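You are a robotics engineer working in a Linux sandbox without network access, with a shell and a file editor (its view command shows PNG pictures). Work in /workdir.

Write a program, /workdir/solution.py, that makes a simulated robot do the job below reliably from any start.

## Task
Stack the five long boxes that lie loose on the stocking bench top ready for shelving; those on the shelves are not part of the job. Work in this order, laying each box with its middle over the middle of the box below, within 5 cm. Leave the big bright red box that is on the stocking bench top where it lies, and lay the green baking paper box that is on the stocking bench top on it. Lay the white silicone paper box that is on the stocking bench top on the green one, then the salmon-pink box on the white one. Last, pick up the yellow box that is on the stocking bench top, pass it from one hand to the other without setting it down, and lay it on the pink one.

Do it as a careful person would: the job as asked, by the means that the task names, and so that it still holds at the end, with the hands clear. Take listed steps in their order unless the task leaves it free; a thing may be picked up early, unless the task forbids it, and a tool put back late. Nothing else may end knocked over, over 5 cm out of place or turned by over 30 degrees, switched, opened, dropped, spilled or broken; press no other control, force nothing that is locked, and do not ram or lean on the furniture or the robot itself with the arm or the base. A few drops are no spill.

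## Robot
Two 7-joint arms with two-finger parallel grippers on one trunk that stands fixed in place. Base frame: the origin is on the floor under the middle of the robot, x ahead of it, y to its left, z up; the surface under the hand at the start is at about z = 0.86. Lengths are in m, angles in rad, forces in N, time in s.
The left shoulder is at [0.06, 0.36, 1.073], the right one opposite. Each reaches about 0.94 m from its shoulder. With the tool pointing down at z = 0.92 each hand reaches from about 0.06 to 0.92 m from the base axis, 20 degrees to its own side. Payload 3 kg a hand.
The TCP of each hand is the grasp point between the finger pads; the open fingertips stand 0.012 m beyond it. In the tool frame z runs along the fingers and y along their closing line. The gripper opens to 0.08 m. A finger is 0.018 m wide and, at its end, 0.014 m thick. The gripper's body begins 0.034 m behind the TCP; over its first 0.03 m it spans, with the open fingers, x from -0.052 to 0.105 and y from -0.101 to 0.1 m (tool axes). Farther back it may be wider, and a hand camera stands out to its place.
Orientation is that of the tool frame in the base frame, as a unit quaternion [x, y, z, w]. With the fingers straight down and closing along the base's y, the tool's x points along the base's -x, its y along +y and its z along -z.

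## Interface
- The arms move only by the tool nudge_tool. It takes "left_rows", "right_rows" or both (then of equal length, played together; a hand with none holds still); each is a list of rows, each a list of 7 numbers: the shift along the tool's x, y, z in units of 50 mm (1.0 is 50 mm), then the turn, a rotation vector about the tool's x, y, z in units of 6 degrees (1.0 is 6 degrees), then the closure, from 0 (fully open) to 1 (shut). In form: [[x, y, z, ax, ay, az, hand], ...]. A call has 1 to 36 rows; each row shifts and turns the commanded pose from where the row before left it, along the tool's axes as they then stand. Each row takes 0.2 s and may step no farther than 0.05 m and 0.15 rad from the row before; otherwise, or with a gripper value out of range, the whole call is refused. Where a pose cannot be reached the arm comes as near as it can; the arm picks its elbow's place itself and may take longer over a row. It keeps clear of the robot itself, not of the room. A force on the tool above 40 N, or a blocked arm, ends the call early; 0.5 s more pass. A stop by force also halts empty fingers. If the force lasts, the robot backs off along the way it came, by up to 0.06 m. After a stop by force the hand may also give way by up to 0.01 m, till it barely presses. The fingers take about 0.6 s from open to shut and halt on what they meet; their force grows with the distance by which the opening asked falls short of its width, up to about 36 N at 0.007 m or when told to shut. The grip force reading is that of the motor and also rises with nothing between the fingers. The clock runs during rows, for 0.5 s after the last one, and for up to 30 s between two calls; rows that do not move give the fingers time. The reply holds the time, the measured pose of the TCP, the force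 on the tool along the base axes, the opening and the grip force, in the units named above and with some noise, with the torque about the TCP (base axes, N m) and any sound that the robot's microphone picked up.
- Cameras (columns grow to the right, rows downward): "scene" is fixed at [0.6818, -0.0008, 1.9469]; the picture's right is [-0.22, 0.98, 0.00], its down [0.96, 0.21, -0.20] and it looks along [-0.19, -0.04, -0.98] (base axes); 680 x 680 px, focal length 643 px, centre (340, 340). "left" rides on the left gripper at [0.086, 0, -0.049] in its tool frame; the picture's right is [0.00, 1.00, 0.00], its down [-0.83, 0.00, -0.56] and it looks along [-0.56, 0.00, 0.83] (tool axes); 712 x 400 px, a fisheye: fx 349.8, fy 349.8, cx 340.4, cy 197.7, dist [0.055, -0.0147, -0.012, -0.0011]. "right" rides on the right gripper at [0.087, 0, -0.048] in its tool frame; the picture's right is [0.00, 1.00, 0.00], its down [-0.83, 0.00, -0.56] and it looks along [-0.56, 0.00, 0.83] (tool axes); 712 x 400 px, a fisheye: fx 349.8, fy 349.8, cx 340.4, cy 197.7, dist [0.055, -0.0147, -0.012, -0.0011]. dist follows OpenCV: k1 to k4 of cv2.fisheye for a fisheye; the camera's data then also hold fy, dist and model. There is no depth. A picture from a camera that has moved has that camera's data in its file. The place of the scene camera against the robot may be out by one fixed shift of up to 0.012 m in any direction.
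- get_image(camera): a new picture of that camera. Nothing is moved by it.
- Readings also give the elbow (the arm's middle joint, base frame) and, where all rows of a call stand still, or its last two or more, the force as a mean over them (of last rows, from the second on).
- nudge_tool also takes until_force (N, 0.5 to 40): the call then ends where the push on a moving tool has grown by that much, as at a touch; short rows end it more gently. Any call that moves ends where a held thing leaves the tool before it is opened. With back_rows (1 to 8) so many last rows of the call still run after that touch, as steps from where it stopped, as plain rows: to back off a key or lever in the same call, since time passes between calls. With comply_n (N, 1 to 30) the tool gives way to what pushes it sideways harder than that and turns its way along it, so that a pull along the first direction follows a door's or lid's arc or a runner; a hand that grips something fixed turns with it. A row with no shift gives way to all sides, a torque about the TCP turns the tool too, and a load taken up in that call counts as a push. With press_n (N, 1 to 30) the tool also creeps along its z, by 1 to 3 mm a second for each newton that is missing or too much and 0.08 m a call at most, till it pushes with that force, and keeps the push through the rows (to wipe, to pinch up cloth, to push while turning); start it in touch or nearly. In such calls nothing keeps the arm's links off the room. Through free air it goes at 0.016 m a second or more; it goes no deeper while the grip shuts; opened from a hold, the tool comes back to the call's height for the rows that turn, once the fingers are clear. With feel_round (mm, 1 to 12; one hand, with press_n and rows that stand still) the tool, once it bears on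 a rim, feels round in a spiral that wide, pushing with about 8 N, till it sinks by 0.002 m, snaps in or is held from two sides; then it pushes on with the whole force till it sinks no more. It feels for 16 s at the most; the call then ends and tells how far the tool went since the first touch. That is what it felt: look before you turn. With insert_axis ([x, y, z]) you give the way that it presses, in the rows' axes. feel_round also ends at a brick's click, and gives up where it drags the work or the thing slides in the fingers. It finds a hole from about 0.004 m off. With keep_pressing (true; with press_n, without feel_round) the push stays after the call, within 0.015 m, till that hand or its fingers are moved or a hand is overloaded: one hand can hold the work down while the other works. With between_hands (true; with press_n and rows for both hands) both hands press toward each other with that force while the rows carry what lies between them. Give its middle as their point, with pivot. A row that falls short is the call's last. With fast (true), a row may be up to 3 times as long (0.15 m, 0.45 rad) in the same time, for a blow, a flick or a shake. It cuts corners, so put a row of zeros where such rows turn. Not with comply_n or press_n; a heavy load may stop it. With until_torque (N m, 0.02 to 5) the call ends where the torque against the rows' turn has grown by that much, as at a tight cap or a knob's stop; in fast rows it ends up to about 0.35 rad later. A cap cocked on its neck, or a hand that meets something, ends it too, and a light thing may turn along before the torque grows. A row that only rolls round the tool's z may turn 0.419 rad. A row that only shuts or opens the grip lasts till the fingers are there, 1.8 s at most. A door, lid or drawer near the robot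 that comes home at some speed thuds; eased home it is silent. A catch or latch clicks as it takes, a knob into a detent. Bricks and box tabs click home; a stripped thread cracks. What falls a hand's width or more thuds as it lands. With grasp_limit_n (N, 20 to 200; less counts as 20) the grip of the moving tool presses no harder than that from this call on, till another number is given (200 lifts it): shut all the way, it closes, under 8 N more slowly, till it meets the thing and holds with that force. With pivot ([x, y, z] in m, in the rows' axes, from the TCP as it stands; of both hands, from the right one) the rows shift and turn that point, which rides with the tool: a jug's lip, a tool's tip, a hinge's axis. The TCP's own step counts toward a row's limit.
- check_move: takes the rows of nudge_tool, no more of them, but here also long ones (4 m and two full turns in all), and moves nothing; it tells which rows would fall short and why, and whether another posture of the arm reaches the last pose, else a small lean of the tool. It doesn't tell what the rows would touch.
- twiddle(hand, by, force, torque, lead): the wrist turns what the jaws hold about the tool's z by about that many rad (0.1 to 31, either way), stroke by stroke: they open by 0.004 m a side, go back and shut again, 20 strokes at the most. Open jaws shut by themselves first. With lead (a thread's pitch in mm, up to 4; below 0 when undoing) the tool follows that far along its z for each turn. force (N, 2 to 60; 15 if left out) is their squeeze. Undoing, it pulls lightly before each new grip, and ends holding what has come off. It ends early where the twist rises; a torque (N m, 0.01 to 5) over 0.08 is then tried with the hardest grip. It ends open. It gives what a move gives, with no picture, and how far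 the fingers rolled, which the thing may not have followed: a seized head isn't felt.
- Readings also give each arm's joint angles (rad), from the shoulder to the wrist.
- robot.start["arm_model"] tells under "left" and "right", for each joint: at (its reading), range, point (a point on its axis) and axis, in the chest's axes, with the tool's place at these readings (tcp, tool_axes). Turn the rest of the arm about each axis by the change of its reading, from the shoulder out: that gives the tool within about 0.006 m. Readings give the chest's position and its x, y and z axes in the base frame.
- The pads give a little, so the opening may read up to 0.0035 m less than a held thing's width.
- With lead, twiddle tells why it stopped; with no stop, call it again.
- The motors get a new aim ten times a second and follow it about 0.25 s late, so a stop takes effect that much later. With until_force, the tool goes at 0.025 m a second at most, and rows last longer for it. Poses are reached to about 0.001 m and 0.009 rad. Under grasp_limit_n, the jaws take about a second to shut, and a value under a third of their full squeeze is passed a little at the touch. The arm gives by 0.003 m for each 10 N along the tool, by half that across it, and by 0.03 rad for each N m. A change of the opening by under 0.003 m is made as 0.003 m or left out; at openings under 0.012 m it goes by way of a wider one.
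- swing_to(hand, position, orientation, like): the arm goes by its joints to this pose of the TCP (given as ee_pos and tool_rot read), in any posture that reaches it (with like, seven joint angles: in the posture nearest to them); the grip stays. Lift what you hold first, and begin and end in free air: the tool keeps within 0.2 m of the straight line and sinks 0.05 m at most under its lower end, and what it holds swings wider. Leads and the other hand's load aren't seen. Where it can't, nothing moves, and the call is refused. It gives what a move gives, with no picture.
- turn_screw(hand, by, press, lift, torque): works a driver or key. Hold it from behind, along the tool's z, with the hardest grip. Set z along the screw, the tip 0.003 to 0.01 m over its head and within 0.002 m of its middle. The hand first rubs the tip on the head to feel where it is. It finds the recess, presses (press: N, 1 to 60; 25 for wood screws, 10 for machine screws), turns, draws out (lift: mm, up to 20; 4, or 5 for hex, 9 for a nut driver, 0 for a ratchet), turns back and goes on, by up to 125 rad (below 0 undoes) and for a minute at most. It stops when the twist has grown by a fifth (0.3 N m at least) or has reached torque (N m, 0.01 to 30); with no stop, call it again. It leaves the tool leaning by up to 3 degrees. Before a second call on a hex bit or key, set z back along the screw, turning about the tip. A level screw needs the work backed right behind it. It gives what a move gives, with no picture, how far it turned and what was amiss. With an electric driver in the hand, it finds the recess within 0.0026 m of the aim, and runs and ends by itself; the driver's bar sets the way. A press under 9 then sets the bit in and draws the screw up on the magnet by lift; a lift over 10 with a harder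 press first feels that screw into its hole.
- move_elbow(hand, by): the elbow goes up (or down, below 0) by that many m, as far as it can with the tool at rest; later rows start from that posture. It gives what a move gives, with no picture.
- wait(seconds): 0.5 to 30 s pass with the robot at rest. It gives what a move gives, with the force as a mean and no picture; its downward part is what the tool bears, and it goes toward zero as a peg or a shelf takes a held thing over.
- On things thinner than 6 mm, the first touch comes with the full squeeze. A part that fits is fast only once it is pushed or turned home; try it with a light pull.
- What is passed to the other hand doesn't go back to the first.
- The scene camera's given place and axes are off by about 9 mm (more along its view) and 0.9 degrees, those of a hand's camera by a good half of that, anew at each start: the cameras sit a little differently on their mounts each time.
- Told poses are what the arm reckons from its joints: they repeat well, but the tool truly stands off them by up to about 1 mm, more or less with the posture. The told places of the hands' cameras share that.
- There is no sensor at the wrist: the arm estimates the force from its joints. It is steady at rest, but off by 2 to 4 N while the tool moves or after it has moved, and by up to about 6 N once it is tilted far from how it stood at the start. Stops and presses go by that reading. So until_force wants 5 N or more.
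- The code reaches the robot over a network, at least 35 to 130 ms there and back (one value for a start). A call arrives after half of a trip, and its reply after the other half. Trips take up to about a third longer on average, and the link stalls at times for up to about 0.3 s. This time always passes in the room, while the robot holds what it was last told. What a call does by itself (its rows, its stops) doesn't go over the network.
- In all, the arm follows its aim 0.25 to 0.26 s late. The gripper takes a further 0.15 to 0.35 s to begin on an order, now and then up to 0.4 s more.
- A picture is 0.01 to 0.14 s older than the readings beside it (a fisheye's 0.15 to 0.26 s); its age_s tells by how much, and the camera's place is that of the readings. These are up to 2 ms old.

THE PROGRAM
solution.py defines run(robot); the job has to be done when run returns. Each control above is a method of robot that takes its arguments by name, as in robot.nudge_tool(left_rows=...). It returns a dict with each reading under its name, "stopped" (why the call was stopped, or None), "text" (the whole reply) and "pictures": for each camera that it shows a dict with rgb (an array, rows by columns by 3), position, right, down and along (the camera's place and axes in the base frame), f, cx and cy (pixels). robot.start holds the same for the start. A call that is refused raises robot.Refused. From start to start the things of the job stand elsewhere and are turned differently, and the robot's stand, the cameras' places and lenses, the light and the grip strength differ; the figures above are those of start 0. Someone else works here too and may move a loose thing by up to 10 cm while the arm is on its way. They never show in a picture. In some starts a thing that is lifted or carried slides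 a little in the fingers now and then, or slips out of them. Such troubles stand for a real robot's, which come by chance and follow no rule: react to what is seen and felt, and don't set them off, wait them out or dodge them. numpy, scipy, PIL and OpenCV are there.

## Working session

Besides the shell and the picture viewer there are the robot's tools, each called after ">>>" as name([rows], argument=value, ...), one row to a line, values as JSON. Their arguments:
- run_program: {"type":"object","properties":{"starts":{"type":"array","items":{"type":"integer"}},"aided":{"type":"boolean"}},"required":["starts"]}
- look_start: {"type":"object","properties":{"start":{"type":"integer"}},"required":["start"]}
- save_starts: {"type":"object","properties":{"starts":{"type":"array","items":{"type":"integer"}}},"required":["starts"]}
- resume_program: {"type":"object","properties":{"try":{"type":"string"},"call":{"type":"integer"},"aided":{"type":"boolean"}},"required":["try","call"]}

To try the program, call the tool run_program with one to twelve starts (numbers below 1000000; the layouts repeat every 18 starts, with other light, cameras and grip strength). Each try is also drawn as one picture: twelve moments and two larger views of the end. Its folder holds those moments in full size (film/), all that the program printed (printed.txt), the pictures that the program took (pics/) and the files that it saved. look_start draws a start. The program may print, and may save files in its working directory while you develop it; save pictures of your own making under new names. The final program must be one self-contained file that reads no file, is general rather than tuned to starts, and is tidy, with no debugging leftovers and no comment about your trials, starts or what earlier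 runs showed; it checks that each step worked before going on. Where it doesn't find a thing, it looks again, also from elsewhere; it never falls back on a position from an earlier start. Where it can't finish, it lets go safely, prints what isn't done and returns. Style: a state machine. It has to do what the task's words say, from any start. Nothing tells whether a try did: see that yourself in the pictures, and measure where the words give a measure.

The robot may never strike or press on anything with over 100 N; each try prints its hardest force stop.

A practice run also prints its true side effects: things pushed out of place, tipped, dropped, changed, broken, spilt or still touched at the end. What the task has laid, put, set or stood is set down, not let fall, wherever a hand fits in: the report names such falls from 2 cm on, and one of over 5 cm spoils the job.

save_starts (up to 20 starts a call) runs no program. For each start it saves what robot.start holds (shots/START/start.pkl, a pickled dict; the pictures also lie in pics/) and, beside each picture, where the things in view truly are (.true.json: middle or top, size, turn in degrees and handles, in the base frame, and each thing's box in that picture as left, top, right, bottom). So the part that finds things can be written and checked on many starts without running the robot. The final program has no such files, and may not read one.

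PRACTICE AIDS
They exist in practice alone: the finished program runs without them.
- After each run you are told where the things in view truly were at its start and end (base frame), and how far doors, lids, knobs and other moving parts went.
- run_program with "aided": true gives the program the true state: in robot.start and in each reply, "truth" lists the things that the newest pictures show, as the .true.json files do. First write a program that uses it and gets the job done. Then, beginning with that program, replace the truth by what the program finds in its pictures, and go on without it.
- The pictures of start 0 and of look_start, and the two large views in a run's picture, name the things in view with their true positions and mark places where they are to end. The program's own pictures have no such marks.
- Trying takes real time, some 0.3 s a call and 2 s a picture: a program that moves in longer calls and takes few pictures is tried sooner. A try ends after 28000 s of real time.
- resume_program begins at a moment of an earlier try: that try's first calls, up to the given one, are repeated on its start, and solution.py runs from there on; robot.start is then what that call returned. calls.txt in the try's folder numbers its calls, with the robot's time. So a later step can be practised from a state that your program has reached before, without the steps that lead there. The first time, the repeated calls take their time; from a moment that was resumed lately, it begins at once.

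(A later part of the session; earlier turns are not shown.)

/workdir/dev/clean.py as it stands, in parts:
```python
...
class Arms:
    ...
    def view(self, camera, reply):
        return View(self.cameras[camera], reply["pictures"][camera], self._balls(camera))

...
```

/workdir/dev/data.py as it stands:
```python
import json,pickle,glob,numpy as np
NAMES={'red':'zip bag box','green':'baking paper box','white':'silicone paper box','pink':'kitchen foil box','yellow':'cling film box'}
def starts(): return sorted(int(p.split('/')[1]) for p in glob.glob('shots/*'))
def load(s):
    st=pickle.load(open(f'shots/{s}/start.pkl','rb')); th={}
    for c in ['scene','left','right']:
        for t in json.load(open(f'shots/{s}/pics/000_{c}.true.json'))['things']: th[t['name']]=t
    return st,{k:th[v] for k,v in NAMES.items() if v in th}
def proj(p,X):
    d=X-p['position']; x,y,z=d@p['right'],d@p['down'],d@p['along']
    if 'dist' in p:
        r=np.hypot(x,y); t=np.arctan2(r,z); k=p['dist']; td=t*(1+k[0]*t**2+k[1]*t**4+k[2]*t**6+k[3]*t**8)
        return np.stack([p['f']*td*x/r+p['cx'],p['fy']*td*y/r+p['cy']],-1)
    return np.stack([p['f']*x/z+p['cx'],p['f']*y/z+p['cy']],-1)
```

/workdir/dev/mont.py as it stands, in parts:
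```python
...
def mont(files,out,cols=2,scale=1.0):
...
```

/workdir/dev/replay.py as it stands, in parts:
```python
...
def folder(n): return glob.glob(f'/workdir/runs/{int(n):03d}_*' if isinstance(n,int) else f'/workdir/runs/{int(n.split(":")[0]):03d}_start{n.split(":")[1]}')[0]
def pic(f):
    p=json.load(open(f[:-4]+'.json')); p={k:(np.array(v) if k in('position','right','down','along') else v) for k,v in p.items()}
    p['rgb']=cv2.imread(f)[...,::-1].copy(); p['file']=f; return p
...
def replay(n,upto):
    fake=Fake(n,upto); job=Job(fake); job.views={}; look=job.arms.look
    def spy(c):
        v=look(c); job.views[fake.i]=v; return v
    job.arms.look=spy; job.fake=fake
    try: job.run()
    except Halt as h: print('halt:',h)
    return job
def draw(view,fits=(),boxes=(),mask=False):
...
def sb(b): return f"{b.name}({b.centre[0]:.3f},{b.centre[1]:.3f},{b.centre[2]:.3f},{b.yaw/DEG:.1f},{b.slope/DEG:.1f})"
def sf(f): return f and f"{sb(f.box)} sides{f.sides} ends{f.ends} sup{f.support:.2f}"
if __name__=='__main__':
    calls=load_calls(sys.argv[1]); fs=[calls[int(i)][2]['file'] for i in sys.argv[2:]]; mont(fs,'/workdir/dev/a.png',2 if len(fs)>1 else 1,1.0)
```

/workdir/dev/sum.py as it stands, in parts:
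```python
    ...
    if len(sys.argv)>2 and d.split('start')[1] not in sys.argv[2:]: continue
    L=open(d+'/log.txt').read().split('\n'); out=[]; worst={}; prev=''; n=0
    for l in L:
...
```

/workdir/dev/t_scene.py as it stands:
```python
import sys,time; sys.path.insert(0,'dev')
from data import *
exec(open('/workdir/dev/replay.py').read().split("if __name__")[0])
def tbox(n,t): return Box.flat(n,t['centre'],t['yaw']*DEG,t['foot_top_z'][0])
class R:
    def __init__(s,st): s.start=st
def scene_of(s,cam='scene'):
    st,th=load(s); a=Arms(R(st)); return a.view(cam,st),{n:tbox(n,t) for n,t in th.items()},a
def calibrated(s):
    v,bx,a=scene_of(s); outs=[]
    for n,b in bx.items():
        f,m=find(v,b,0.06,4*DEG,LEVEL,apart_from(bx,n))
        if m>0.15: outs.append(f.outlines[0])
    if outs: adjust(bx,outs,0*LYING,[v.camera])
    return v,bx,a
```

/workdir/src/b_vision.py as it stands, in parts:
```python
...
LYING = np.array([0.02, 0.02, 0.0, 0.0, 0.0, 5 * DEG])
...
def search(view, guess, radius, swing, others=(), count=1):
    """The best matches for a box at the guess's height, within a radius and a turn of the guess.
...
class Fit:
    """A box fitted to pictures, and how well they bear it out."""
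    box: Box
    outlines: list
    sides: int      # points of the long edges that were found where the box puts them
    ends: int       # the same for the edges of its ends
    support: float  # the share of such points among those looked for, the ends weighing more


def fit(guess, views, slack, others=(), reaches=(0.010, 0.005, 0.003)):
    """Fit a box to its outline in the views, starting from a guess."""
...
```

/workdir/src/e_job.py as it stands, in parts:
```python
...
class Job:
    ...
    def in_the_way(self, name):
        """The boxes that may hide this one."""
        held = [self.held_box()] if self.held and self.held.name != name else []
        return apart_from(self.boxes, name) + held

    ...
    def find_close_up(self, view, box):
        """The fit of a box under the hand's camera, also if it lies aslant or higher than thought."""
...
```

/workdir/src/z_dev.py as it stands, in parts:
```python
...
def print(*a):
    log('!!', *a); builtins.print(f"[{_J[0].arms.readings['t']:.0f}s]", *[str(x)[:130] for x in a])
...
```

```bash
cd /workdir && cat > /tmp/t.py <<'E'
exec(open('/workdir/dev/t_scene.py').read())
ims=[]
fh=fit_held
def fit_held(guess,tcp,view):
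    f=fh(guess,tcp,view); log.append((guess,f,view)); return f
for run,upto,k in (('12:7',107,-1),('12:7',110,-1),('12:14',103,-1),('12:14',133,-1)):
    log=[]; j=replay(run,upto); g,f,v=log[k]; print(run,sb(g),sf(f),j.fake.truth['yellow'],np.round(v.camera.error*[1e3,1e3,1e3,57,57,57],1))
    ims.append(draw(v,[f],[g]))
mont(ims,'dev/a.png',2,1.0)
E
python3 /tmp/t.py
```

```text
halt: limit
12:7 yellow(0.407,0.128,0.942,90.2,6.8) yellow(0.407,0.127,0.942,90.1,0.5) sides3 ends0 sup1.00 {'name': 'cling film box', 'centre': [0.407, 0.127, 0.938], 'size': [0.315, 0.05, 0.05], 'yaw': -90.0, 'tilt': 1, 'foot_top_z': [0.911, 0.965]} [-1.  -0.7 -2.8  0.3  0.4  0. ]
halt: limit
12:7 yellow(0.380,-0.290,1.135,90.0,0.5) yellow(0.380,-0.290,1.112,90.0,2.5) sides0 ends0 sup0.00 {'name': 'cling film box', 'centre': [0.38, -0.292, 1.13], 'size': [0.315, 0.05, 0.05], 'yaw': -90.0, 'tilt': 8, 'foot_top_z': [1.083, 1.178]} [-1.  -0.7 -2.8  0.3  0.4  0. ]
halt: limit
12:14 yellow(0.691,0.198,0.916,88.7,0.3) yellow(0.693,0.195,0.912,87.6,7.1) sides9 ends0 sup1.00 {'name': 'cling film box', 'centre': [0.69, 0.195, 0.91], 'size': [0.315, 0.05, 0.05], 'yaw': 89.0, 'tilt': 6, 'foot_top_z': [0.868, 0.952]} [ 3.5  3.6 -1.   0.6 -0.1 -0.1]
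Setback in pass: the left hand did not get there: stopped in row 12 (left hand): the held thing left the tool; the commanded pose is now the measured one
halt: limit
12:14 yellow(0.567,-0.047,0.903,-88.6,6.4) yellow(0.567,-0.044,0.911,-88.6,0.4) sides11 ends0 sup0.52 {'name': 'cling film box', 'centre': [0.566, -0.002, 0.915], 'size': [0.315, 0.05, 0.05], 'yaw': 90.0, 'tilt': 0, 'foot_top_z': [0.89, 0.94]} [ 3.5  3.6 -1.   0.6 -0.1 -0.1]
```

View /workdir/dev/a.png

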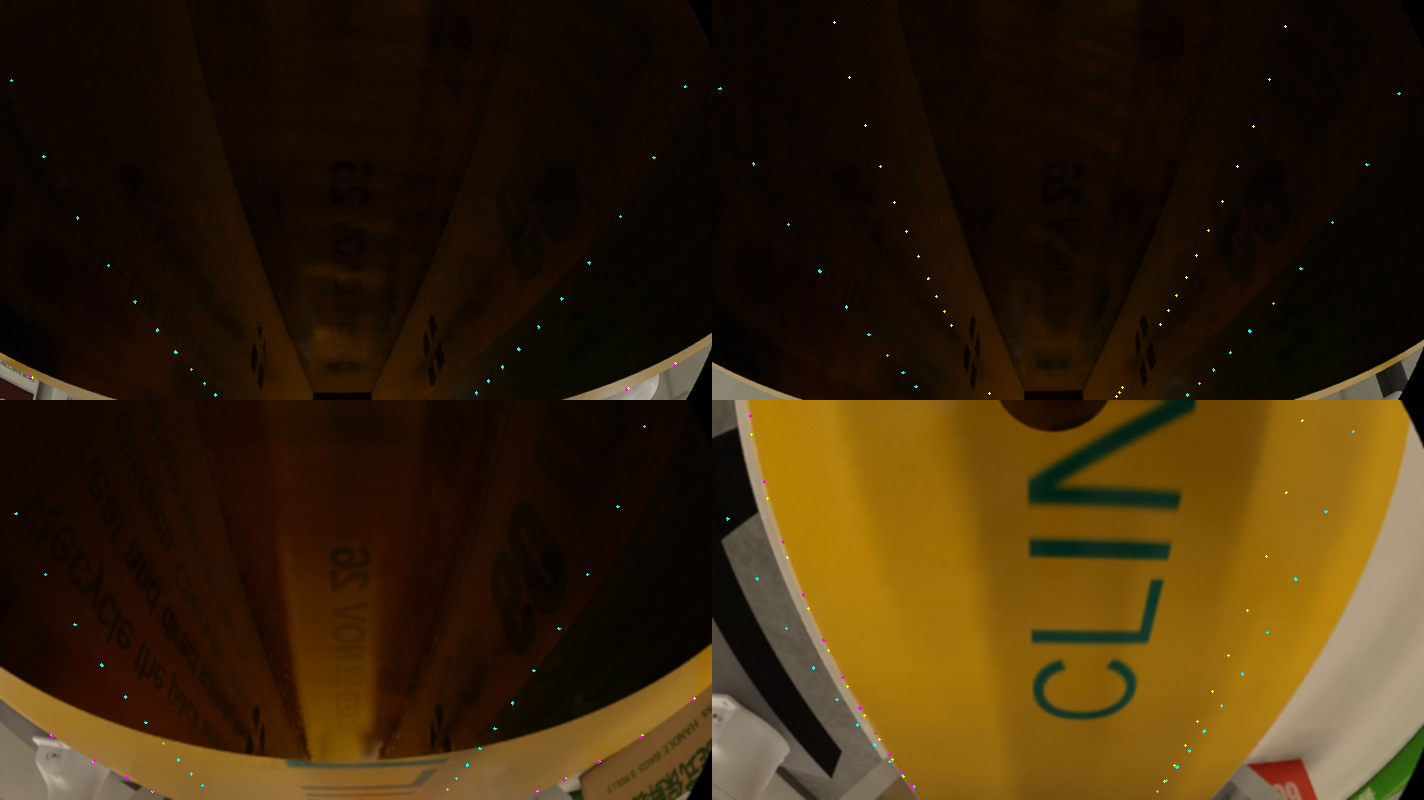

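```bash
cd /workdir && grep -h verify runs/012_start{8,10,13}/log.txt | cut -c1-120; cat > /tmp/t.py <<'E'
exec(open('/workdir/dev/t_scene.py').read())
import re
ims=[]
for run,pick in (('12:8',None),('12:10',None),('12:13',None)):
    L=open(folder(run)+'/log.txt').read().split('\n'); c=None
    for i,l in enumerate(L):
        m=re.match(r'verify.*call(\d+).*e\[(-?\d+),',l)
        if m and abs(int(m.group(2)))>8: c=int(m.group(1))
        if 'Setback in verify' in l: c=int(re.search(r'call(\d+)',L[i-1]).group(1))+2
    j=replay(run,c-1); j.arms.readings=j.fake.calls[c-1][2]; v=j.arms.view(j.hand,{'pictures':{j.hand:pic(j.fake.calls[c][2]['file'])}})
    b=j.boxes[j.errand.name]; f=fit(b,[v],LYING,j.in_the_way(b.name)); print(run,c,sb(b),sf(f),sf(j.find_close_up(v,b)))
    ims.append(draw(v,[f],[b]))
mont(ims,'dev/a.png',2,1.0)
E
python3 /tmp/t.py
```

```text
verify    t42 call26 cpu0.0 g(0.663,-0.095,0.951,71,0.0)e[4,-2,0,0.3,t0]
verify    t74 call47 cpu0.0 w(0.666,-0.092,1.005,-108,0.0)e[-4,2,0,-0.2,t0]
verify    t113 call69 cpu0.6 p(0.660,-0.117,1.058,72,0.0)e[-23,-2,1,-0.2,t0]
verify    t172 call103 cpu0.0 y(0.669,-0.092,1.110,-108,0.0)e[-4,2,1,-0.1,t0]
verify    t41 call26 cpu0.0 g(0.605,-0.126,0.951,89,0.0)e[3,-1,0,-0.5,t0]
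verify    t70 call47 cpu0.0 w(0.607,-0.122,1.005,89,0.0)e[4,-2,0,-0.3,t0]
verify    t105 call69 cpu0.0 p(0.604,-0.122,1.058,-91,0.0)e[0,-1,1,-0.5,t0]
!! Setback in verify: the yellow box does not lie where it was laid
verify    t41 call26 cpu0.0 g(0.642,-0.138,0.951,-90,0.0)e[-2,-1,0,0.4,t0]
verify    t69 call47 cpu0.0 w(0.640,-0.137,1.005,90,0.0)e[3,1,0,0.1,t0]
verify    t104 call69 cpu0.6 p(0.637,-0.152,1.067,-88,6.8)e[11,-4,11,2.5,t0]
verify    t173 call106 cpu0.0 y(0.637,-0.135,1.108,-90,0.0)e[-3,-2,-1,0.3,t0]
halt: limit
12:8 69 pink(0.666,-0.092,1.058,71.8,0.0) pink(0.664,-0.104,1.058,71.7,0.0) sides65 ends9 sup0.78 pink(0.660,-0.117,1.058,71.8,0.0) sides70 ends10 sup0.83
halt: limit
12:10 103 yellow(0.604,-0.122,1.110,88.5,0.0) yellow(0.604,-0.121,1.110,88.6,0.0) sides39 ends7 sup0.50 yellow(0.609,-0.146,1.092,88.3,0.5) sides57 ends14 sup1.00
halt: limit
12:13 69 pink(0.640,-0.137,1.058,-89.9,0.0) pink(0.640,-0.139,1.058,-90.1,0.0) sides67 ends10 sup0.80 pink(0.637,-0.152,1.067,-87.5,6.8) sides62 ends12 sup0.83
```

View /workdir/dev/a.png

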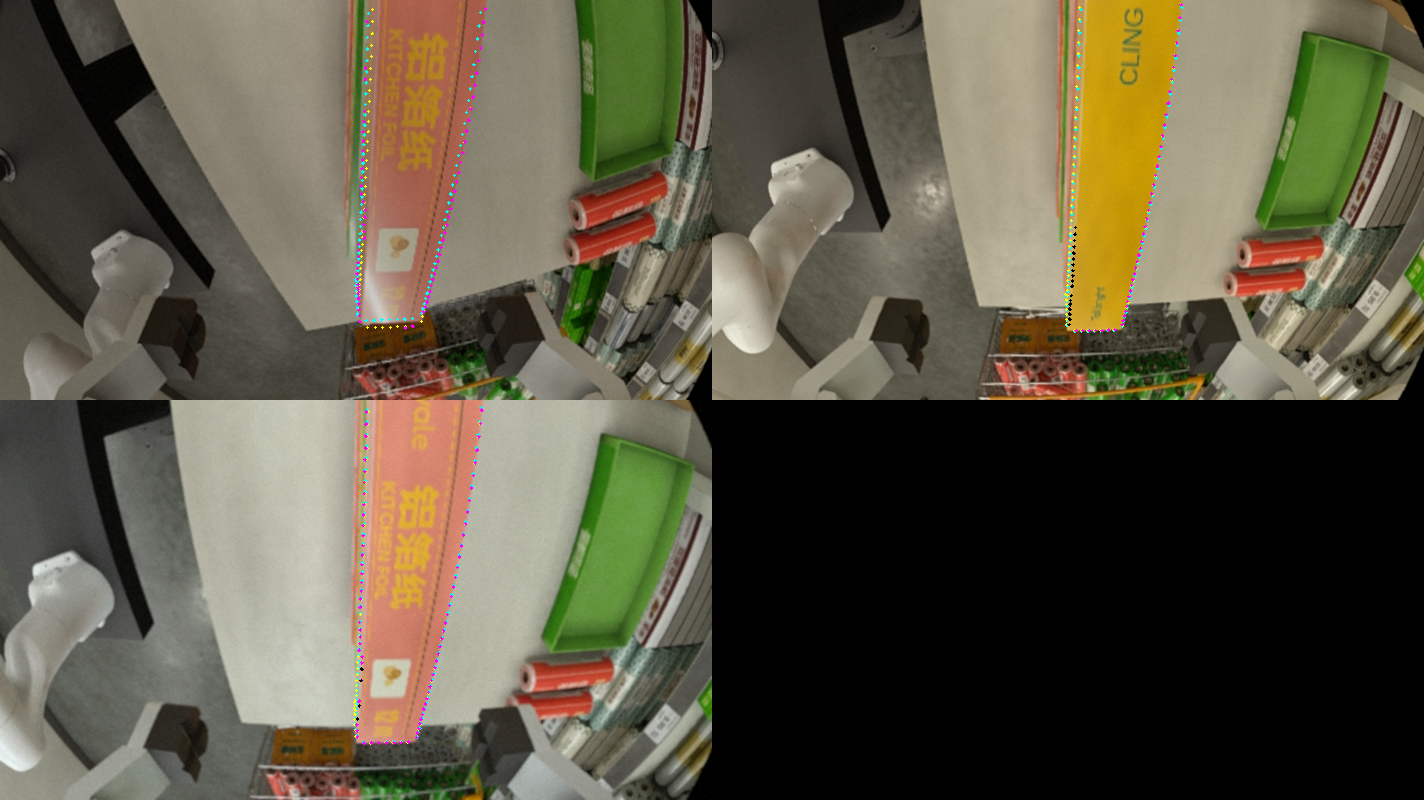

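```bash
cd /workdir && wc -l src/* && cat src/a_head.py src/b_vision.py
```

```text
  150 src/a_head.py
  407 src/b_vision.py
  199 src/c_body.py
  285 src/d_plan.py
  446 src/e_job.py
   53 src/z_dev.py
 1540 total
"""Stack five long boxes on the stocking bench with a two-armed robot.

The boxes are found by fitting their known shapes to the pictures. A state machine moves one
box at a time, checks each step, and plans the next one from what it sees.
"""
from dataclasses import dataclass, replace
from enum import Enum, auto
from itertools import product

import cv2
import numpy as np
from scipy.spatial.transform import Rotation

BENCH_Z = 0.86
ORDER = ("red", "green", "white", "pink", "yellow")
SIZES = {  # length, and side of the square end
    "red": (0.370, 0.062),
    "green": (0.360, 0.058),
    "white": (0.345, 0.050),
    "pink": (0.320, 0.055),
    "yellow": (0.315, 0.050),
}
HANDS = {"right": -1, "left": 1}  # the sign of y on the hand's own side
UP = np.array([0.0, 0.0, 1.0])
DEG = np.pi / 180


# ---------------------------------------------------------------- geometry

def turn(vector):
    return Rotation.from_rotvec(vector).as_matrix()


def wrap(angle, period=2 * np.pi):
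    return (angle + period / 2) % period - period / 2


def ramp(value, zero, one):
    return np.clip((value - zero) / (one - zero), 0.0, 1.0)


def grid(*ranges):
    """All combinations of the given coordinates, one to a row."""
    return np.stack(np.meshgrid(*ranges, indexing="ij"), -1).reshape(-1, len(ranges))


@dataclass(frozen=True, eq=False)
class Frame:
    """A place and three axes. `a @ b` puts b, given in a's axes, where a is given."""
    centre: np.ndarray
    axes: np.ndarray

    @property
    def yaw(self):
        return np.arctan2(self.axes[1, 0], self.axes[0, 0])

    def world(self, points):
        return self.centre + points @ self.axes.T

    def local(self, points):
        return (points - self.centre) @ self.axes

    def __matmul__(self, other):
        return replace(other, centre=self.world(other.centre), axes=self.axes @ other.axes)

    def inverse(self):
        return Frame(-self.centre @ self.axes, self.axes.T)

    def moved(self, shift):
        return replace(self, centre=self.centre + shift)

    def shifted(self, step):
        """Moved by a shift and a rotation vector, both in its own axes."""
        return replace(self, centre=self.world(np.asarray(step[:3])), axes=self.axes @ turn(step[3:]))

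    def near(self, other, distance, angle):
        return (np.linalg.norm(self.centre - other.centre) < distance
                and Rotation.from_matrix(self.axes.T @ other.axes).magnitude() < angle)


@dataclass(frozen=True, eq=False)
class Box(Frame):
    """A box's middle and its axes: along it, across it and up."""
    name: str

    @classmethod
    def flat(cls, name, xy, yaw, foot=BENCH_Z):
        return cls(np.array([xy[0], xy[1], foot + SIZES[name][1] / 2]), turn(yaw * UP), name)

    @property
    def half(self):
        length, side = SIZES[self.name]
        return np.array([length, side, side]) / 2

    @property
    def slope(self):
        return np.arccos(min(1.0, self.axes[2, 2]))

    @property
    def top(self):
        return self.centre[2] + self.half[2]

    @property
    def foot(self):
        return self.centre[2] - self.half[2]

    def reversed(self):
        return self.shifted([0, 0, 0, 0, 0, np.pi])

    def corners(self):
        return self.world(grid([-1, 1], [-1, 1], [-1, 1]) * self.half)

    def underside(self):
        return self.world(grid(np.linspace(-1, 1, 13), [-1, 0, 1], [-1]) * self.half)

    def beside(self, points):
        """How far the points lie outside the box's outline, seen from above."""
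        flat = (points[..., :2] - self.centre[:2]) @ turn(self.yaw * UP)[:2, :2]
        over = np.abs(flat) - self.half[:2]
        return np.linalg.norm(np.maximum(over, 0), axis=-1) + np.minimum(over.max(-1), 0)

    def above(self, points):
        """How far the points lie over the top face."""
        along = np.clip(self.local(points)[..., 0], -self.half[0], self.half[0])
        return points[..., 2] - self.top - along * self.axes[2, 0]

    def hides(self, eye, points, margin):
        """Which of the points the box, grown by the margin, hides from the eye."""
        start = self.local(eye)
        rays = self.local(points) - start + 1e-9
        low, high = (-self.half - margin - start) / rays, (self.half + margin - start) / rays
        enter, leave = np.minimum(low, high).max(-1), np.maximum(low, high).min(-1)
        return (enter < leave) & (enter < 1) & (leave > 0)

    def carrying(self, name):
        """Where that box belongs on this one."""
        return Box.flat(name, self.centre, self.yaw, self.top)

    def bears(self, other):
        """Whether the other box rests on this one, in any way."""
        return other.centre[2] > self.centre[2] + 0.012 and self.beside(other.underside()).min() < -0.005

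    def bears_squarely(self, other):
        along, across, _ = self.local(other.centre)
        return (abs(other.foot - self.top) < 0.012 and other.slope < 4 * DEG and abs(along) < 0.03
                and abs(across) < 0.014 and abs(wrap(other.yaw - self.yaw, np.pi)) < 10 * DEG)


class Setback(Exception):
    """A step did not work out."""


# ---------------------------------------------------------------- seeing

# How far a box may be from its guess: along, across, up, roll, pitch, yaw. Zero holds it fixed.
LYING = np.array([0.02, 0.02, 0.0, 0.0, 0.0, 5 * DEG])
LEVEL = np.array([0.02, 0.02, 0.015, 0.0, 0.0, 5 * DEG])
ANYHOW = np.array([0.02, 0.02, 0.02, 0.0, 5 * DEG, 5 * DEG])
HELD = np.array([0.02, 0.002, 0.01, 0.0, 5 * DEG, 1 * DEG])
# How far a camera may be from its told place and axes.
SCENE_MOUNT = np.array([0.012, 0.012, 0.018, 0.9 * DEG, 0.9 * DEG, 0.9 * DEG])
HAND_MOUNT = np.array([0.004, 0.004, 0.006, 0.5 * DEG, 0.5 * DEG, 0.5 * DEG])
# The mix of red, green and blue in which a box's outline stands out.
EDGE_MIX = {"red": (1, -1, 0), "green": (-0.5, 1, -0.5), "white": (-0.3, 0, 1.3),
            "pink": (1, -1, 0), "yellow": (0.3, 0.7, -1)}


def sample(image, pixels):
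    """The image's values at pixel coordinates, which come in an array of any shape."""
    flat = pixels.reshape(-1, 2).astype(np.float32) - 0.5
    padded = np.zeros((-(-max(len(flat), 1) // 1000) * 1000, 2), np.float32)
    padded[:len(flat)] = flat
    values = cv2.remap(image, padded.reshape(-1, 1000, 2), None, cv2.INTER_LINEAR,
                       borderMode=cv2.BORDER_REPLICATE)
    values = values.reshape(-1, *image.shape[2:])[:len(flat)]
    return values.reshape(pixels.shape[:-1] + image.shape[2:])


class Camera:
    """What is learnt about a camera: its error of place and axes, and the bench's colour in it."""

    def __init__(self, name):
        self.slack = SCENE_MOUNT if name == "scene" else HAND_MOUNT
        self.error = np.zeros(6)
        self.bench = None


class View:
    """One picture, with the balls that stand for the robot's parts as they were at the time."""

    def __init__(self, camera, picture, balls):
        self.camera, self.lens, self.balls = camera, picture, balls
        self.told = Frame(np.asarray(picture["position"]),
                          np.column_stack([picture["right"], picture["down"], picture["along"]]))
        rgb = np.asarray(picture["rgb"], np.float32)
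        self.size = np.array(rgb.shape[1::-1])
        smooth = cv2.GaussianBlur(rgb, (0, 0), 1.2)
        self._learn_bench(smooth)
        self.rgb = cv2.GaussianBlur(rgb, (0, 0), 0.7) / camera.bench
        self.tone = np.log((smooth + 8) / (camera.bench + 8))

    def _learn_bench(self, image):
        """Take the commonest pale colour in the bench's plane as the bench's own."""
        points = grid(np.arange(0.45, 0.87, 0.012), np.arange(-0.55, 0.5, 0.012), [BENCH_Z])
        colours = sample(image, self.project(points[self.shows(points)]))
        pale = colours[(colours.min(1) > 0.65 * colours.max(1)) & (colours.max(1) > 90)]
        if len(pale) > 150 and len(pale) > 0.35 * len(colours):
            self.camera.bench = np.median(pale, 0)
        elif self.camera.bench is None:
            self.camera.bench = np.percentile(image.reshape(-1, 3), 70, axis=0)

    def frame(self):
        true = self.told.shifted(self.camera.error)
        return true.centre, true.axes

    def project(self, points):
        eye, axes = self.frame()
        rays = (points - eye) @ axes
        lens = self.lens
        if lens.get("model") == "fisheye":
            radius = np.hypot(rays[..., 0], rays[..., 1]) + 1e-12
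            angle = np.minimum(np.arctan2(radius, rays[..., 2]), 1.3)
            scale = angle * np.polyval([*lens["dist"][::-1], 1], angle ** 2) / radius
        else:
            scale = 1 / np.maximum(rays[..., 2], 1e-6)
        focal = [lens["f"], lens.get("fy", lens["f"])]
        return rays[..., :2] * scale[..., None] * focal + [lens["cx"], lens["cy"]]

    def shows(self, points, boxes=()):
        """Which of the points are in the picture, hidden neither by the robot nor by the boxes."""
        eye, axes = self.frame()
        pixels = self.project(points)
        far = np.linalg.norm(points - eye, axis=-1)
        rays = (points - eye) / far[..., None]
        seen = ((pixels > 3) & (pixels < self.size - 3)).all(-1) & (rays @ axes[:, 2] > 0.5)
        for *centre, radius in self.balls:
            depth = rays @ (centre - eye)
            off = np.sum((centre - eye) ** 2) - depth ** 2
            seen &= ~((off < radius ** 2) & (depth > 0) & (depth - radius < far))
        for box in boxes:
            seen &= ~box.hides(eye, points, 0.004)
        return seen

    def likeness(self, name, points):
        """How much the picture at the points looks like that box, or like the bench: 0 to 1."""
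        red, green, blue = np.moveaxis(sample(self.tone, self.project(points)), -1, 0)
        warm, lemon = red - green, green - blue
        hue, strength = np.arctan2(lemon, warm) / DEG, np.hypot(warm, lemon)
        if name == "red":
            return ramp(warm, 0.04, 0.14) * ramp(hue, 26, 16) * ramp(red, -0.45, -0.25)
        if name == "pink":
            return (ramp(warm, 0.03, 0.09) * ramp(warm, 0.85, 0.6) * ramp(red, -0.25, -0.05)
                    * ramp(warm / (strength + 1e-6), 0.15, 0.3))
        if name == "green":
            return ramp(-warm, 0.04, 0.12) * ramp(lemon, 0.0, 0.06)
        if name == "yellow":
            return ramp(lemon, 0.03, 0.12) * ramp(np.abs(hue - 80), 24, 17) * ramp(red, -0.45, -0.25)
        if name == "white":
            return ramp(blue, 0.0, 0.18) * ramp(blue - red, 0.01, 0.06) * ramp(strength, 0.25, 0.17)
        if name == "card":
            return ramp(strength, 0.18, 0.28) * ramp(np.abs(hue - 62), 16, 10) * ramp(red, -0.05, -0.15)
        if name == "glare":
            return ramp(green, 0.1, 0.2) * ramp(strength, 0.25, 0.17)
        return ramp(strength, 0.13, 0.08) * ramp(green, -0.5, -0.35) * ramp(blue - red, 0.07, 0.04)


def search(view, guess, radius, swing, others=(), count=1):
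    """The best matches for a box at the guess's height, within a radius and a turn of the guess.

    Each comes with a score: the share of its top face that shows its colour, less what speaks
    against it. Glare and white print speak neither for nor against.
    """
    cell = 0.004 if radius < 0.3 else 0.005
    pad = int(0.24 / cell)
    steps = np.arange(-int(radius / cell) - pad, int(radius / cell) + pad + 1) * cell
    points = grid(guess.centre[0] + steps, guess.centre[1] + steps, [guess.top])
    seen = view.shows(points, others)
    like, unlike = np.zeros((2, len(points)), np.float32)
    like[seen] = view.likeness(guess.name, points[seen])
    unlike[seen] = (1 - like[seen]) * (1 - view.likeness("glare", points[seen]))
    like, unlike = like.reshape(len(steps), -1), unlike.reshape(len(steps), -1)
    eye = view.frame()[0]

    def patch(corners):
        mask = np.zeros((2 * pad + 1, 2 * pad + 1), np.uint8)
        pixels = ((corners[:, :2] - guess.centre[:2]) / cell + pad)[:, ::-1]
        cv2.fillConvexPoly(mask, cv2.convexHull(np.int32(pixels * 16)), 1, shift=4)
        return mask

    def grown(mask, cells):
        return cv2.dilate(mask, np.ones((2 * cells + 1, 2 * cells + 1), np.uint8)).astype(np.float32)

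    yaws = guess.yaw + np.linspace(-swing, swing, 2 * round(swing / (3 * DEG)) + 1)
    scores = []
    for yaw in yaws:
        corners = Box.flat(guess.name, guess.centre, yaw, guess.foot).corners()
        outline = patch(eye + (corners - eye) * ((eye[2] - guess.top) / (eye[2] - corners[:, 2:])))
        face, ring = grown(patch(corners), 0), grown(outline, 5) - grown(outline, 1)
        scores.append((cv2.matchTemplate(like, face - 2.0 * ring, cv2.TM_CCORR)
                       - cv2.matchTemplate(unlike, 0.6 * face, cv2.TM_CCORR)) / face.sum())
    scores = np.reshape(scores, (len(yaws), -1))
    best_yaws, scores = yaws[scores.argmax(0)], scores.max(0)
    places = guess.centre[:2] + grid(steps[pad:-pad], steps[pad:-pad])
    scores -= 0.03 * np.linalg.norm(places - guess.centre[:2], axis=1) / radius
    matches = []
    for _ in range(count):
        best = scores.argmax()
        matches.append((Box.flat(guess.name, places[best], best_yaws[best], guess.foot), float(scores[best])))
        scores[matches[-1][0].beside(places) < 0.02] = -np.inf
    return matches


@dataclass
class Outline:
    """Points of a box's edges (in its own axes) and where one view shows them."""
    view: View
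    name: str
    points: np.ndarray
    pixels: np.ndarray
    normals: np.ndarray  # outward, scaled so that a misfit of 1 is as large as the noise
    sought: np.ndarray  # all the points that were looked for

    def misfit(self, box):
        return np.sum((self.view.project(box.world(self.points)) - self.pixels) * self.normals, -1)


def edge_points(view, box, others):
    """Points on the box's visible outline: their pixels, outward normals, pixels per metre and noise.

    The white box's sides are as grey as the bench, so the rim of its top face stands in. A face
    that is seen at a grazing angle may not show its colour, so the outline lies anywhere on it.
    """
    half = box.half
    eye = box.local(view.frame()[0])
    rows = []
    for (along, first, second), a, b in product(((0, 1, 2), (1, 0, 2), (2, 0, 1)), (-1, 1), (-1, 1)):
        heights = a * eye[first] - half[first], b * eye[second] - half[second]
        on_top = second == 2 and b == 1 and heights[1] > 0
        if not (on_top if box.name == "white" else (heights[0] > 0) != (heights[1] > 0)):
            continue
        across, sign, height = (first, a, heights[1]) if heights[1] > 0 else (second, b, heights[0])
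        edge = np.zeros((int(half[along] / 0.0035), 3))
        edge[:, along] = np.linspace(-1, 1, len(edge)) * (half[along] - 0.007)
        edge[:, first], edge[:, second] = a * half[first], b * half[second]
        slant = height / np.linalg.norm(edge - eye, axis=1)
        grazing = (slant < 0.15) & (across == 2)
        edge[grazing, across] = 0.0
        rows += [[*point, *np.eye(3)[along], *(sign * np.eye(3)[across]), blur]
                 for point, blur in zip(edge, grazing * slant * half[across])]
    rows = np.reshape(rows, (-1, 10))
    points, tangents, outwards, blurs = np.hsplit(rows[view.shows(box.world(rows[:, :3]), others)], (3, 6, 9))
    pixels = view.project(box.world(points))
    tangent = view.project(box.world(points + 1e-4 * tangents)) - pixels
    normals = tangent[:, ::-1] * [1, -1] / np.linalg.norm(tangent, axis=1, keepdims=True)
    outward = view.project(box.world(points + 1e-4 * outwards)) - pixels
    normals *= np.sign(np.sum(normals * outward, 1))[:, None]
    scale = view.lens["f"] / np.linalg.norm(points - eye, axis=1)
    return points, pixels, normals, scale, 0.6 + (0.0003 + 0.6 * blurs[:, 0]) * scale


def trace(view, box, reach, others=()):
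    """Look for the box's outline in the view, up to `reach` metres from where it should be."""
    points, pixels, normals, scale, noise = edge_points(view, box, others)
    step = np.clip(reach * scale / 12, 0.25, 4.0)
    offsets = np.arange(-13, 14) * step[:, None]
    spread = np.maximum(step, 1.0)[:, None, None]
    image = view.rgb @ np.float32(EDGE_MIX[box.name])
    centres = pixels[:, None] + offsets[..., None] * normals[:, None]
    drop = np.zeros(offsets.shape)
    for sideways, depth in product((-1.5, 0, 1.5), (0.7, 1.7)):
        line = centres + sideways * (normals[:, ::-1] * [1, -1])[:, None]
        across = depth * spread * normals[:, None]
        drop += (sample(image, line - across) - sample(image, line + across)) / 6
    rows, peak = np.arange(len(points)), drop[:, 1:-1].argmax(1) + 1
    before, at, after = drop[rows, peak - 1], drop[rows, peak], drop[rows, peak + 1]
    shift = offsets[rows, peak] + step * (after - before) / np.maximum(4 * at - 2 * before - 2 * after, 1e-6)
    found = (at > 0.05) & (at >= before) & (at >= after)
    pixels = pixels + shift[:, None] * normals
    normals = normals / noise[:, None]
    return Outline(view, box.name, points[found], pixels[found], normals[found], points)


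def adjust(guesses, outlines, slack, cameras=(), start=None, tolerance=1.0):
    """The boxes that fit the outlines best; the given cameras' errors are fitted with them."""
    names = list(guesses)
    sigma = np.concatenate([slack] * len(names) + [camera.slack for camera in cameras])

    def unpack(x):
        parts = (x * sigma).reshape(-1, 6)
        for camera, error in zip(cameras, parts[len(names):]):
            camera.error = error
        return {name: guesses[name].shifted(part) for name, part in zip(names, parts)}

    def misfits(x):
        boxes = unpack(x)
        return np.concatenate([outline.misfit(boxes[outline.name]) for outline in outlines])

    x = np.zeros(len(sigma)) if start is None else start
    for widening in (16, 8, 4, 2, 1, 1) if start is None else (2, 1, 1):
        misfit = misfits(x)
        slopes = np.zeros((len(misfit), len(x)))
        for i in np.flatnonzero(sigma):
            slopes[:, i] = (misfits(x + 1e-3 * np.eye(len(x))[i]) - misfit) / 1e-3
        weights = 0.3 / (1 + (misfit / (tolerance * widening)) ** 2) / tolerance ** 2
        x = x - np.linalg.solve(slopes.T * weights @ slopes + np.eye(len(x)), slopes.T * weights @ misfit + x)
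    return unpack(x), x


@dataclass
class Fit:
    """A box fitted to pictures, and how well they bear it out."""
    box: Box
    outlines: list
    sides: int      # points of the long edges that were found where the box puts them
    ends: int       # the same for the edges of its ends
    support: float  # the share of such points among those looked for, the ends weighing more


def fit(guess, views, slack, others=(), reaches=(0.010, 0.005, 0.003)):
    """Fit a box to its outline in the views, starting from a guess."""
    box, x = guess, np.zeros(6)
    for reach in reaches:
        outlines = [trace(view, box, reach, others) for view in views]
        boxes, x = adjust({guess.name: guess}, outlines, slack, start=x, tolerance=reach / 0.003)
        box = boxes[guess.name]

    def tally(points):
        on_end = np.abs(points[:, 0]) > box.half[0] - 1e-6
        return np.array([np.sum(~on_end), np.sum(on_end)])

    found, sought = np.zeros((2, 2), int)
    for outline in outlines:
        found += tally(outline.points[np.abs(outline.misfit(box)) < 2.2])
        sought += tally(outline.sought)
    return Fit(box, outlines, *found, found @ [1, 4] / max(1, sought @ [1, 4]))


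def find(view, guess, radius, swing, slack, others=(), more_views=()):
    """Search a view for a box and fit it. Returns the fit and its merit, or None and 0."""
    best, best_merit = None, 0.0
    for match, score in search(view, guess, radius, swing, others, 3 if radius > 0.3 else 1):
        if score > 0.15:
            found = fit(match, [view, *more_views], slack, others)
            merit = score * found.support ** 2
            if found.support > 0.5 and found.sides > 30 and merit > best_merit:
                best, best_merit = found, merit
    return best, best_merit


def fit_held(guess, tcp, view):
    """How a held box has sunk and tipped in the fingers, from the picture of that hand's camera."""
    image = view.rgb @ np.float32(EDGE_MIX[guess.name])

    def slid(sink, tip):
        hinge = Frame(tcp, guess.axes)
        return hinge.shifted([0, 0, -sink, 0, tip, 0]) @ hinge.inverse() @ guess

    def contrast(box):
        _, pixels, normals, scale, _ = edge_points(view, box, ())
        across = 0.0015 * scale[:, None] * normals
        drop = sample(image, pixels - across) - sample(image, pixels + across)
        return np.clip(drop, -0.1, 0.25).sum() / (len(drop) + 6)

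    options = [slid(*move) for move in product(np.arange(-0.006, 0.022, 0.003), np.arange(-14, 15, 2) * DEG)]
    return fit(max(options, key=contrast), [view], HELD, reaches=(0.003, 0.002, 0.0015))


CARTON_TOP = BENCH_Z + 0.175  # the tips of an open carton's flaps
CARTON_OVERHANG = 0.05        # how far those stand out over its walls


class Bench:
    """A map of the bench top: where it is bare, and where other things than the boxes stand."""
    CELL = 0.005
    XS, YS = np.arange(0.15, 1.2, CELL), np.arange(-0.95, 0.9, CELL)

    def __init__(self, view, boxes):
        self.eye = view.frame()[0]
        points = grid(self.XS, self.YS, [BENCH_Z])
        seen = self._image(view.shows(points))
        plain = view.likeness("bench", points) > 0.5
        pale = plain | (view.likeness("glare", points) > 0.5) | (view.likeness("white", points) > 0.5)
        boxed = self._image(np.any([box.hides(self.eye, points, 0.018) for box in boxes], axis=0))
        bare = self._opened(self._image(plain) & seen)
        top = self._extent(bare | boxed, seen)
        free = top & (1 - self._opened(1 - (bare | boxed)))
        clutter = self._opened(self._image(~pale) & seen & top & (1 - boxed))
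        self.to_edge, self.to_taken, self.to_clutter = map(self._distances, (top, free, 1 - clutter))
        rim, foot = (self._cardboard(view, boxes, height, top) for height in (CARTON_TOP, BENCH_Z))
        self.carton = self._bounds(view, rim & (self._distances(1 - foot) < CARTON_OVERHANG))

    def _image(self, mask):
        return np.uint8(mask).reshape(len(self.XS), -1)

    @staticmethod
    def _opened(mask):
        return cv2.morphologyEx(mask, cv2.MORPH_OPEN, np.ones((3, 3), np.uint8))

    def _distances(self, mask):
        """How far each cell of the mask is from the nearest one outside it."""
        return np.minimum(cv2.distanceTransform(np.uint8(mask), cv2.DIST_L2, 5) * self.CELL, 1.0)

    def _extent(self, bench, seen):
        """All that lies beyond the bench's near edge and its right end."""
        votes = np.where(seen, 2.0 * bench - 1, -0.2)[self.XS < 0.8][:, self.YS < 0.3]
        totals = votes[::-1, ::-1].cumsum(0).cumsum(1)[::-1, ::-1]
        near, right = np.unravel_index(totals.argmax(), totals.shape)
        top = np.zeros_like(seen)
        top[max(near, 1):, max(right, 1):] = 1
        return top

    def _cardboard(self, view, boxes, height, top):
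        """The outline of the largest thing of brown card, as it shows in the plane at that height."""
        points = grid(self.XS, self.YS, [height])
        brown = (view.likeness("card", points) > 0.5) & view.shows(points)
        for box in boxes:
            brown &= ~box.hides(self.eye, self._on_bench(points), 0.008)
        brown = cv2.morphologyEx(self._opened(self._image(brown) & top), cv2.MORPH_CLOSE, np.ones((3, 3), np.uint8))
        filled = np.zeros_like(brown)
        contours = cv2.findContours(brown, cv2.RETR_EXTERNAL, cv2.CHAIN_APPROX_SIMPLE)[0]
        for contour in sorted(contours, key=cv2.contourArea)[-1:]:
            cv2.fillConvexPoly(filled, cv2.convexHull(contour), 1)
        return filled

    def _bounds(self, view, carton):
        """The carton's near side and its two ends. An end that is out of view is taken to be far off."""
        rows, columns = np.nonzero(carton)
        if not len(rows):
            return self.XS[-1], 0.0, 0.0
        near, ends = self.XS[rows.min()], self.YS[[columns.min(), columns.max()]]
        past_ends = np.array([[near + 0.015, y, CARTON_TOP] for y in ends + [-0.025, 0.025]])
        return near, *(ends + ~view.shows(past_ends) * [-0.15, 0.35])

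    def _on_bench(self, points):
        """Where the camera's rays through the points meet the bench."""
        return self.eye + (points - self.eye) * ((self.eye[2] - BENCH_Z) / (self.eye[2] - points[..., 2:]))

    def _read(self, distances, points):
        return sample(distances, (points[..., 1::-1] - [self.YS[0], self.XS[0]]) / self.CELL + 0.5)

    def inland(self, points):
        """How far the points are from the edge of the bench."""
        return self._read(self.to_edge, points)

    def room(self, points):
        """How far the bench is bare around the points, the five boxes apart."""
        return self._read(self.to_taken, points)

    def cluttered(self, points):
        """Which of the points may lie in one of the other things on the bench."""
        return self._read(self.to_clutter, self._on_bench(points)) < 0.008

    def off_carton(self, points):
        """The least distance by which the points pass beside or over the open carton."""
        near, right, left = self.carton
        x, y, z = points.T
        return np.max([near - x, right - y, y - left, z - CARTON_TOP], axis=0).min()
```

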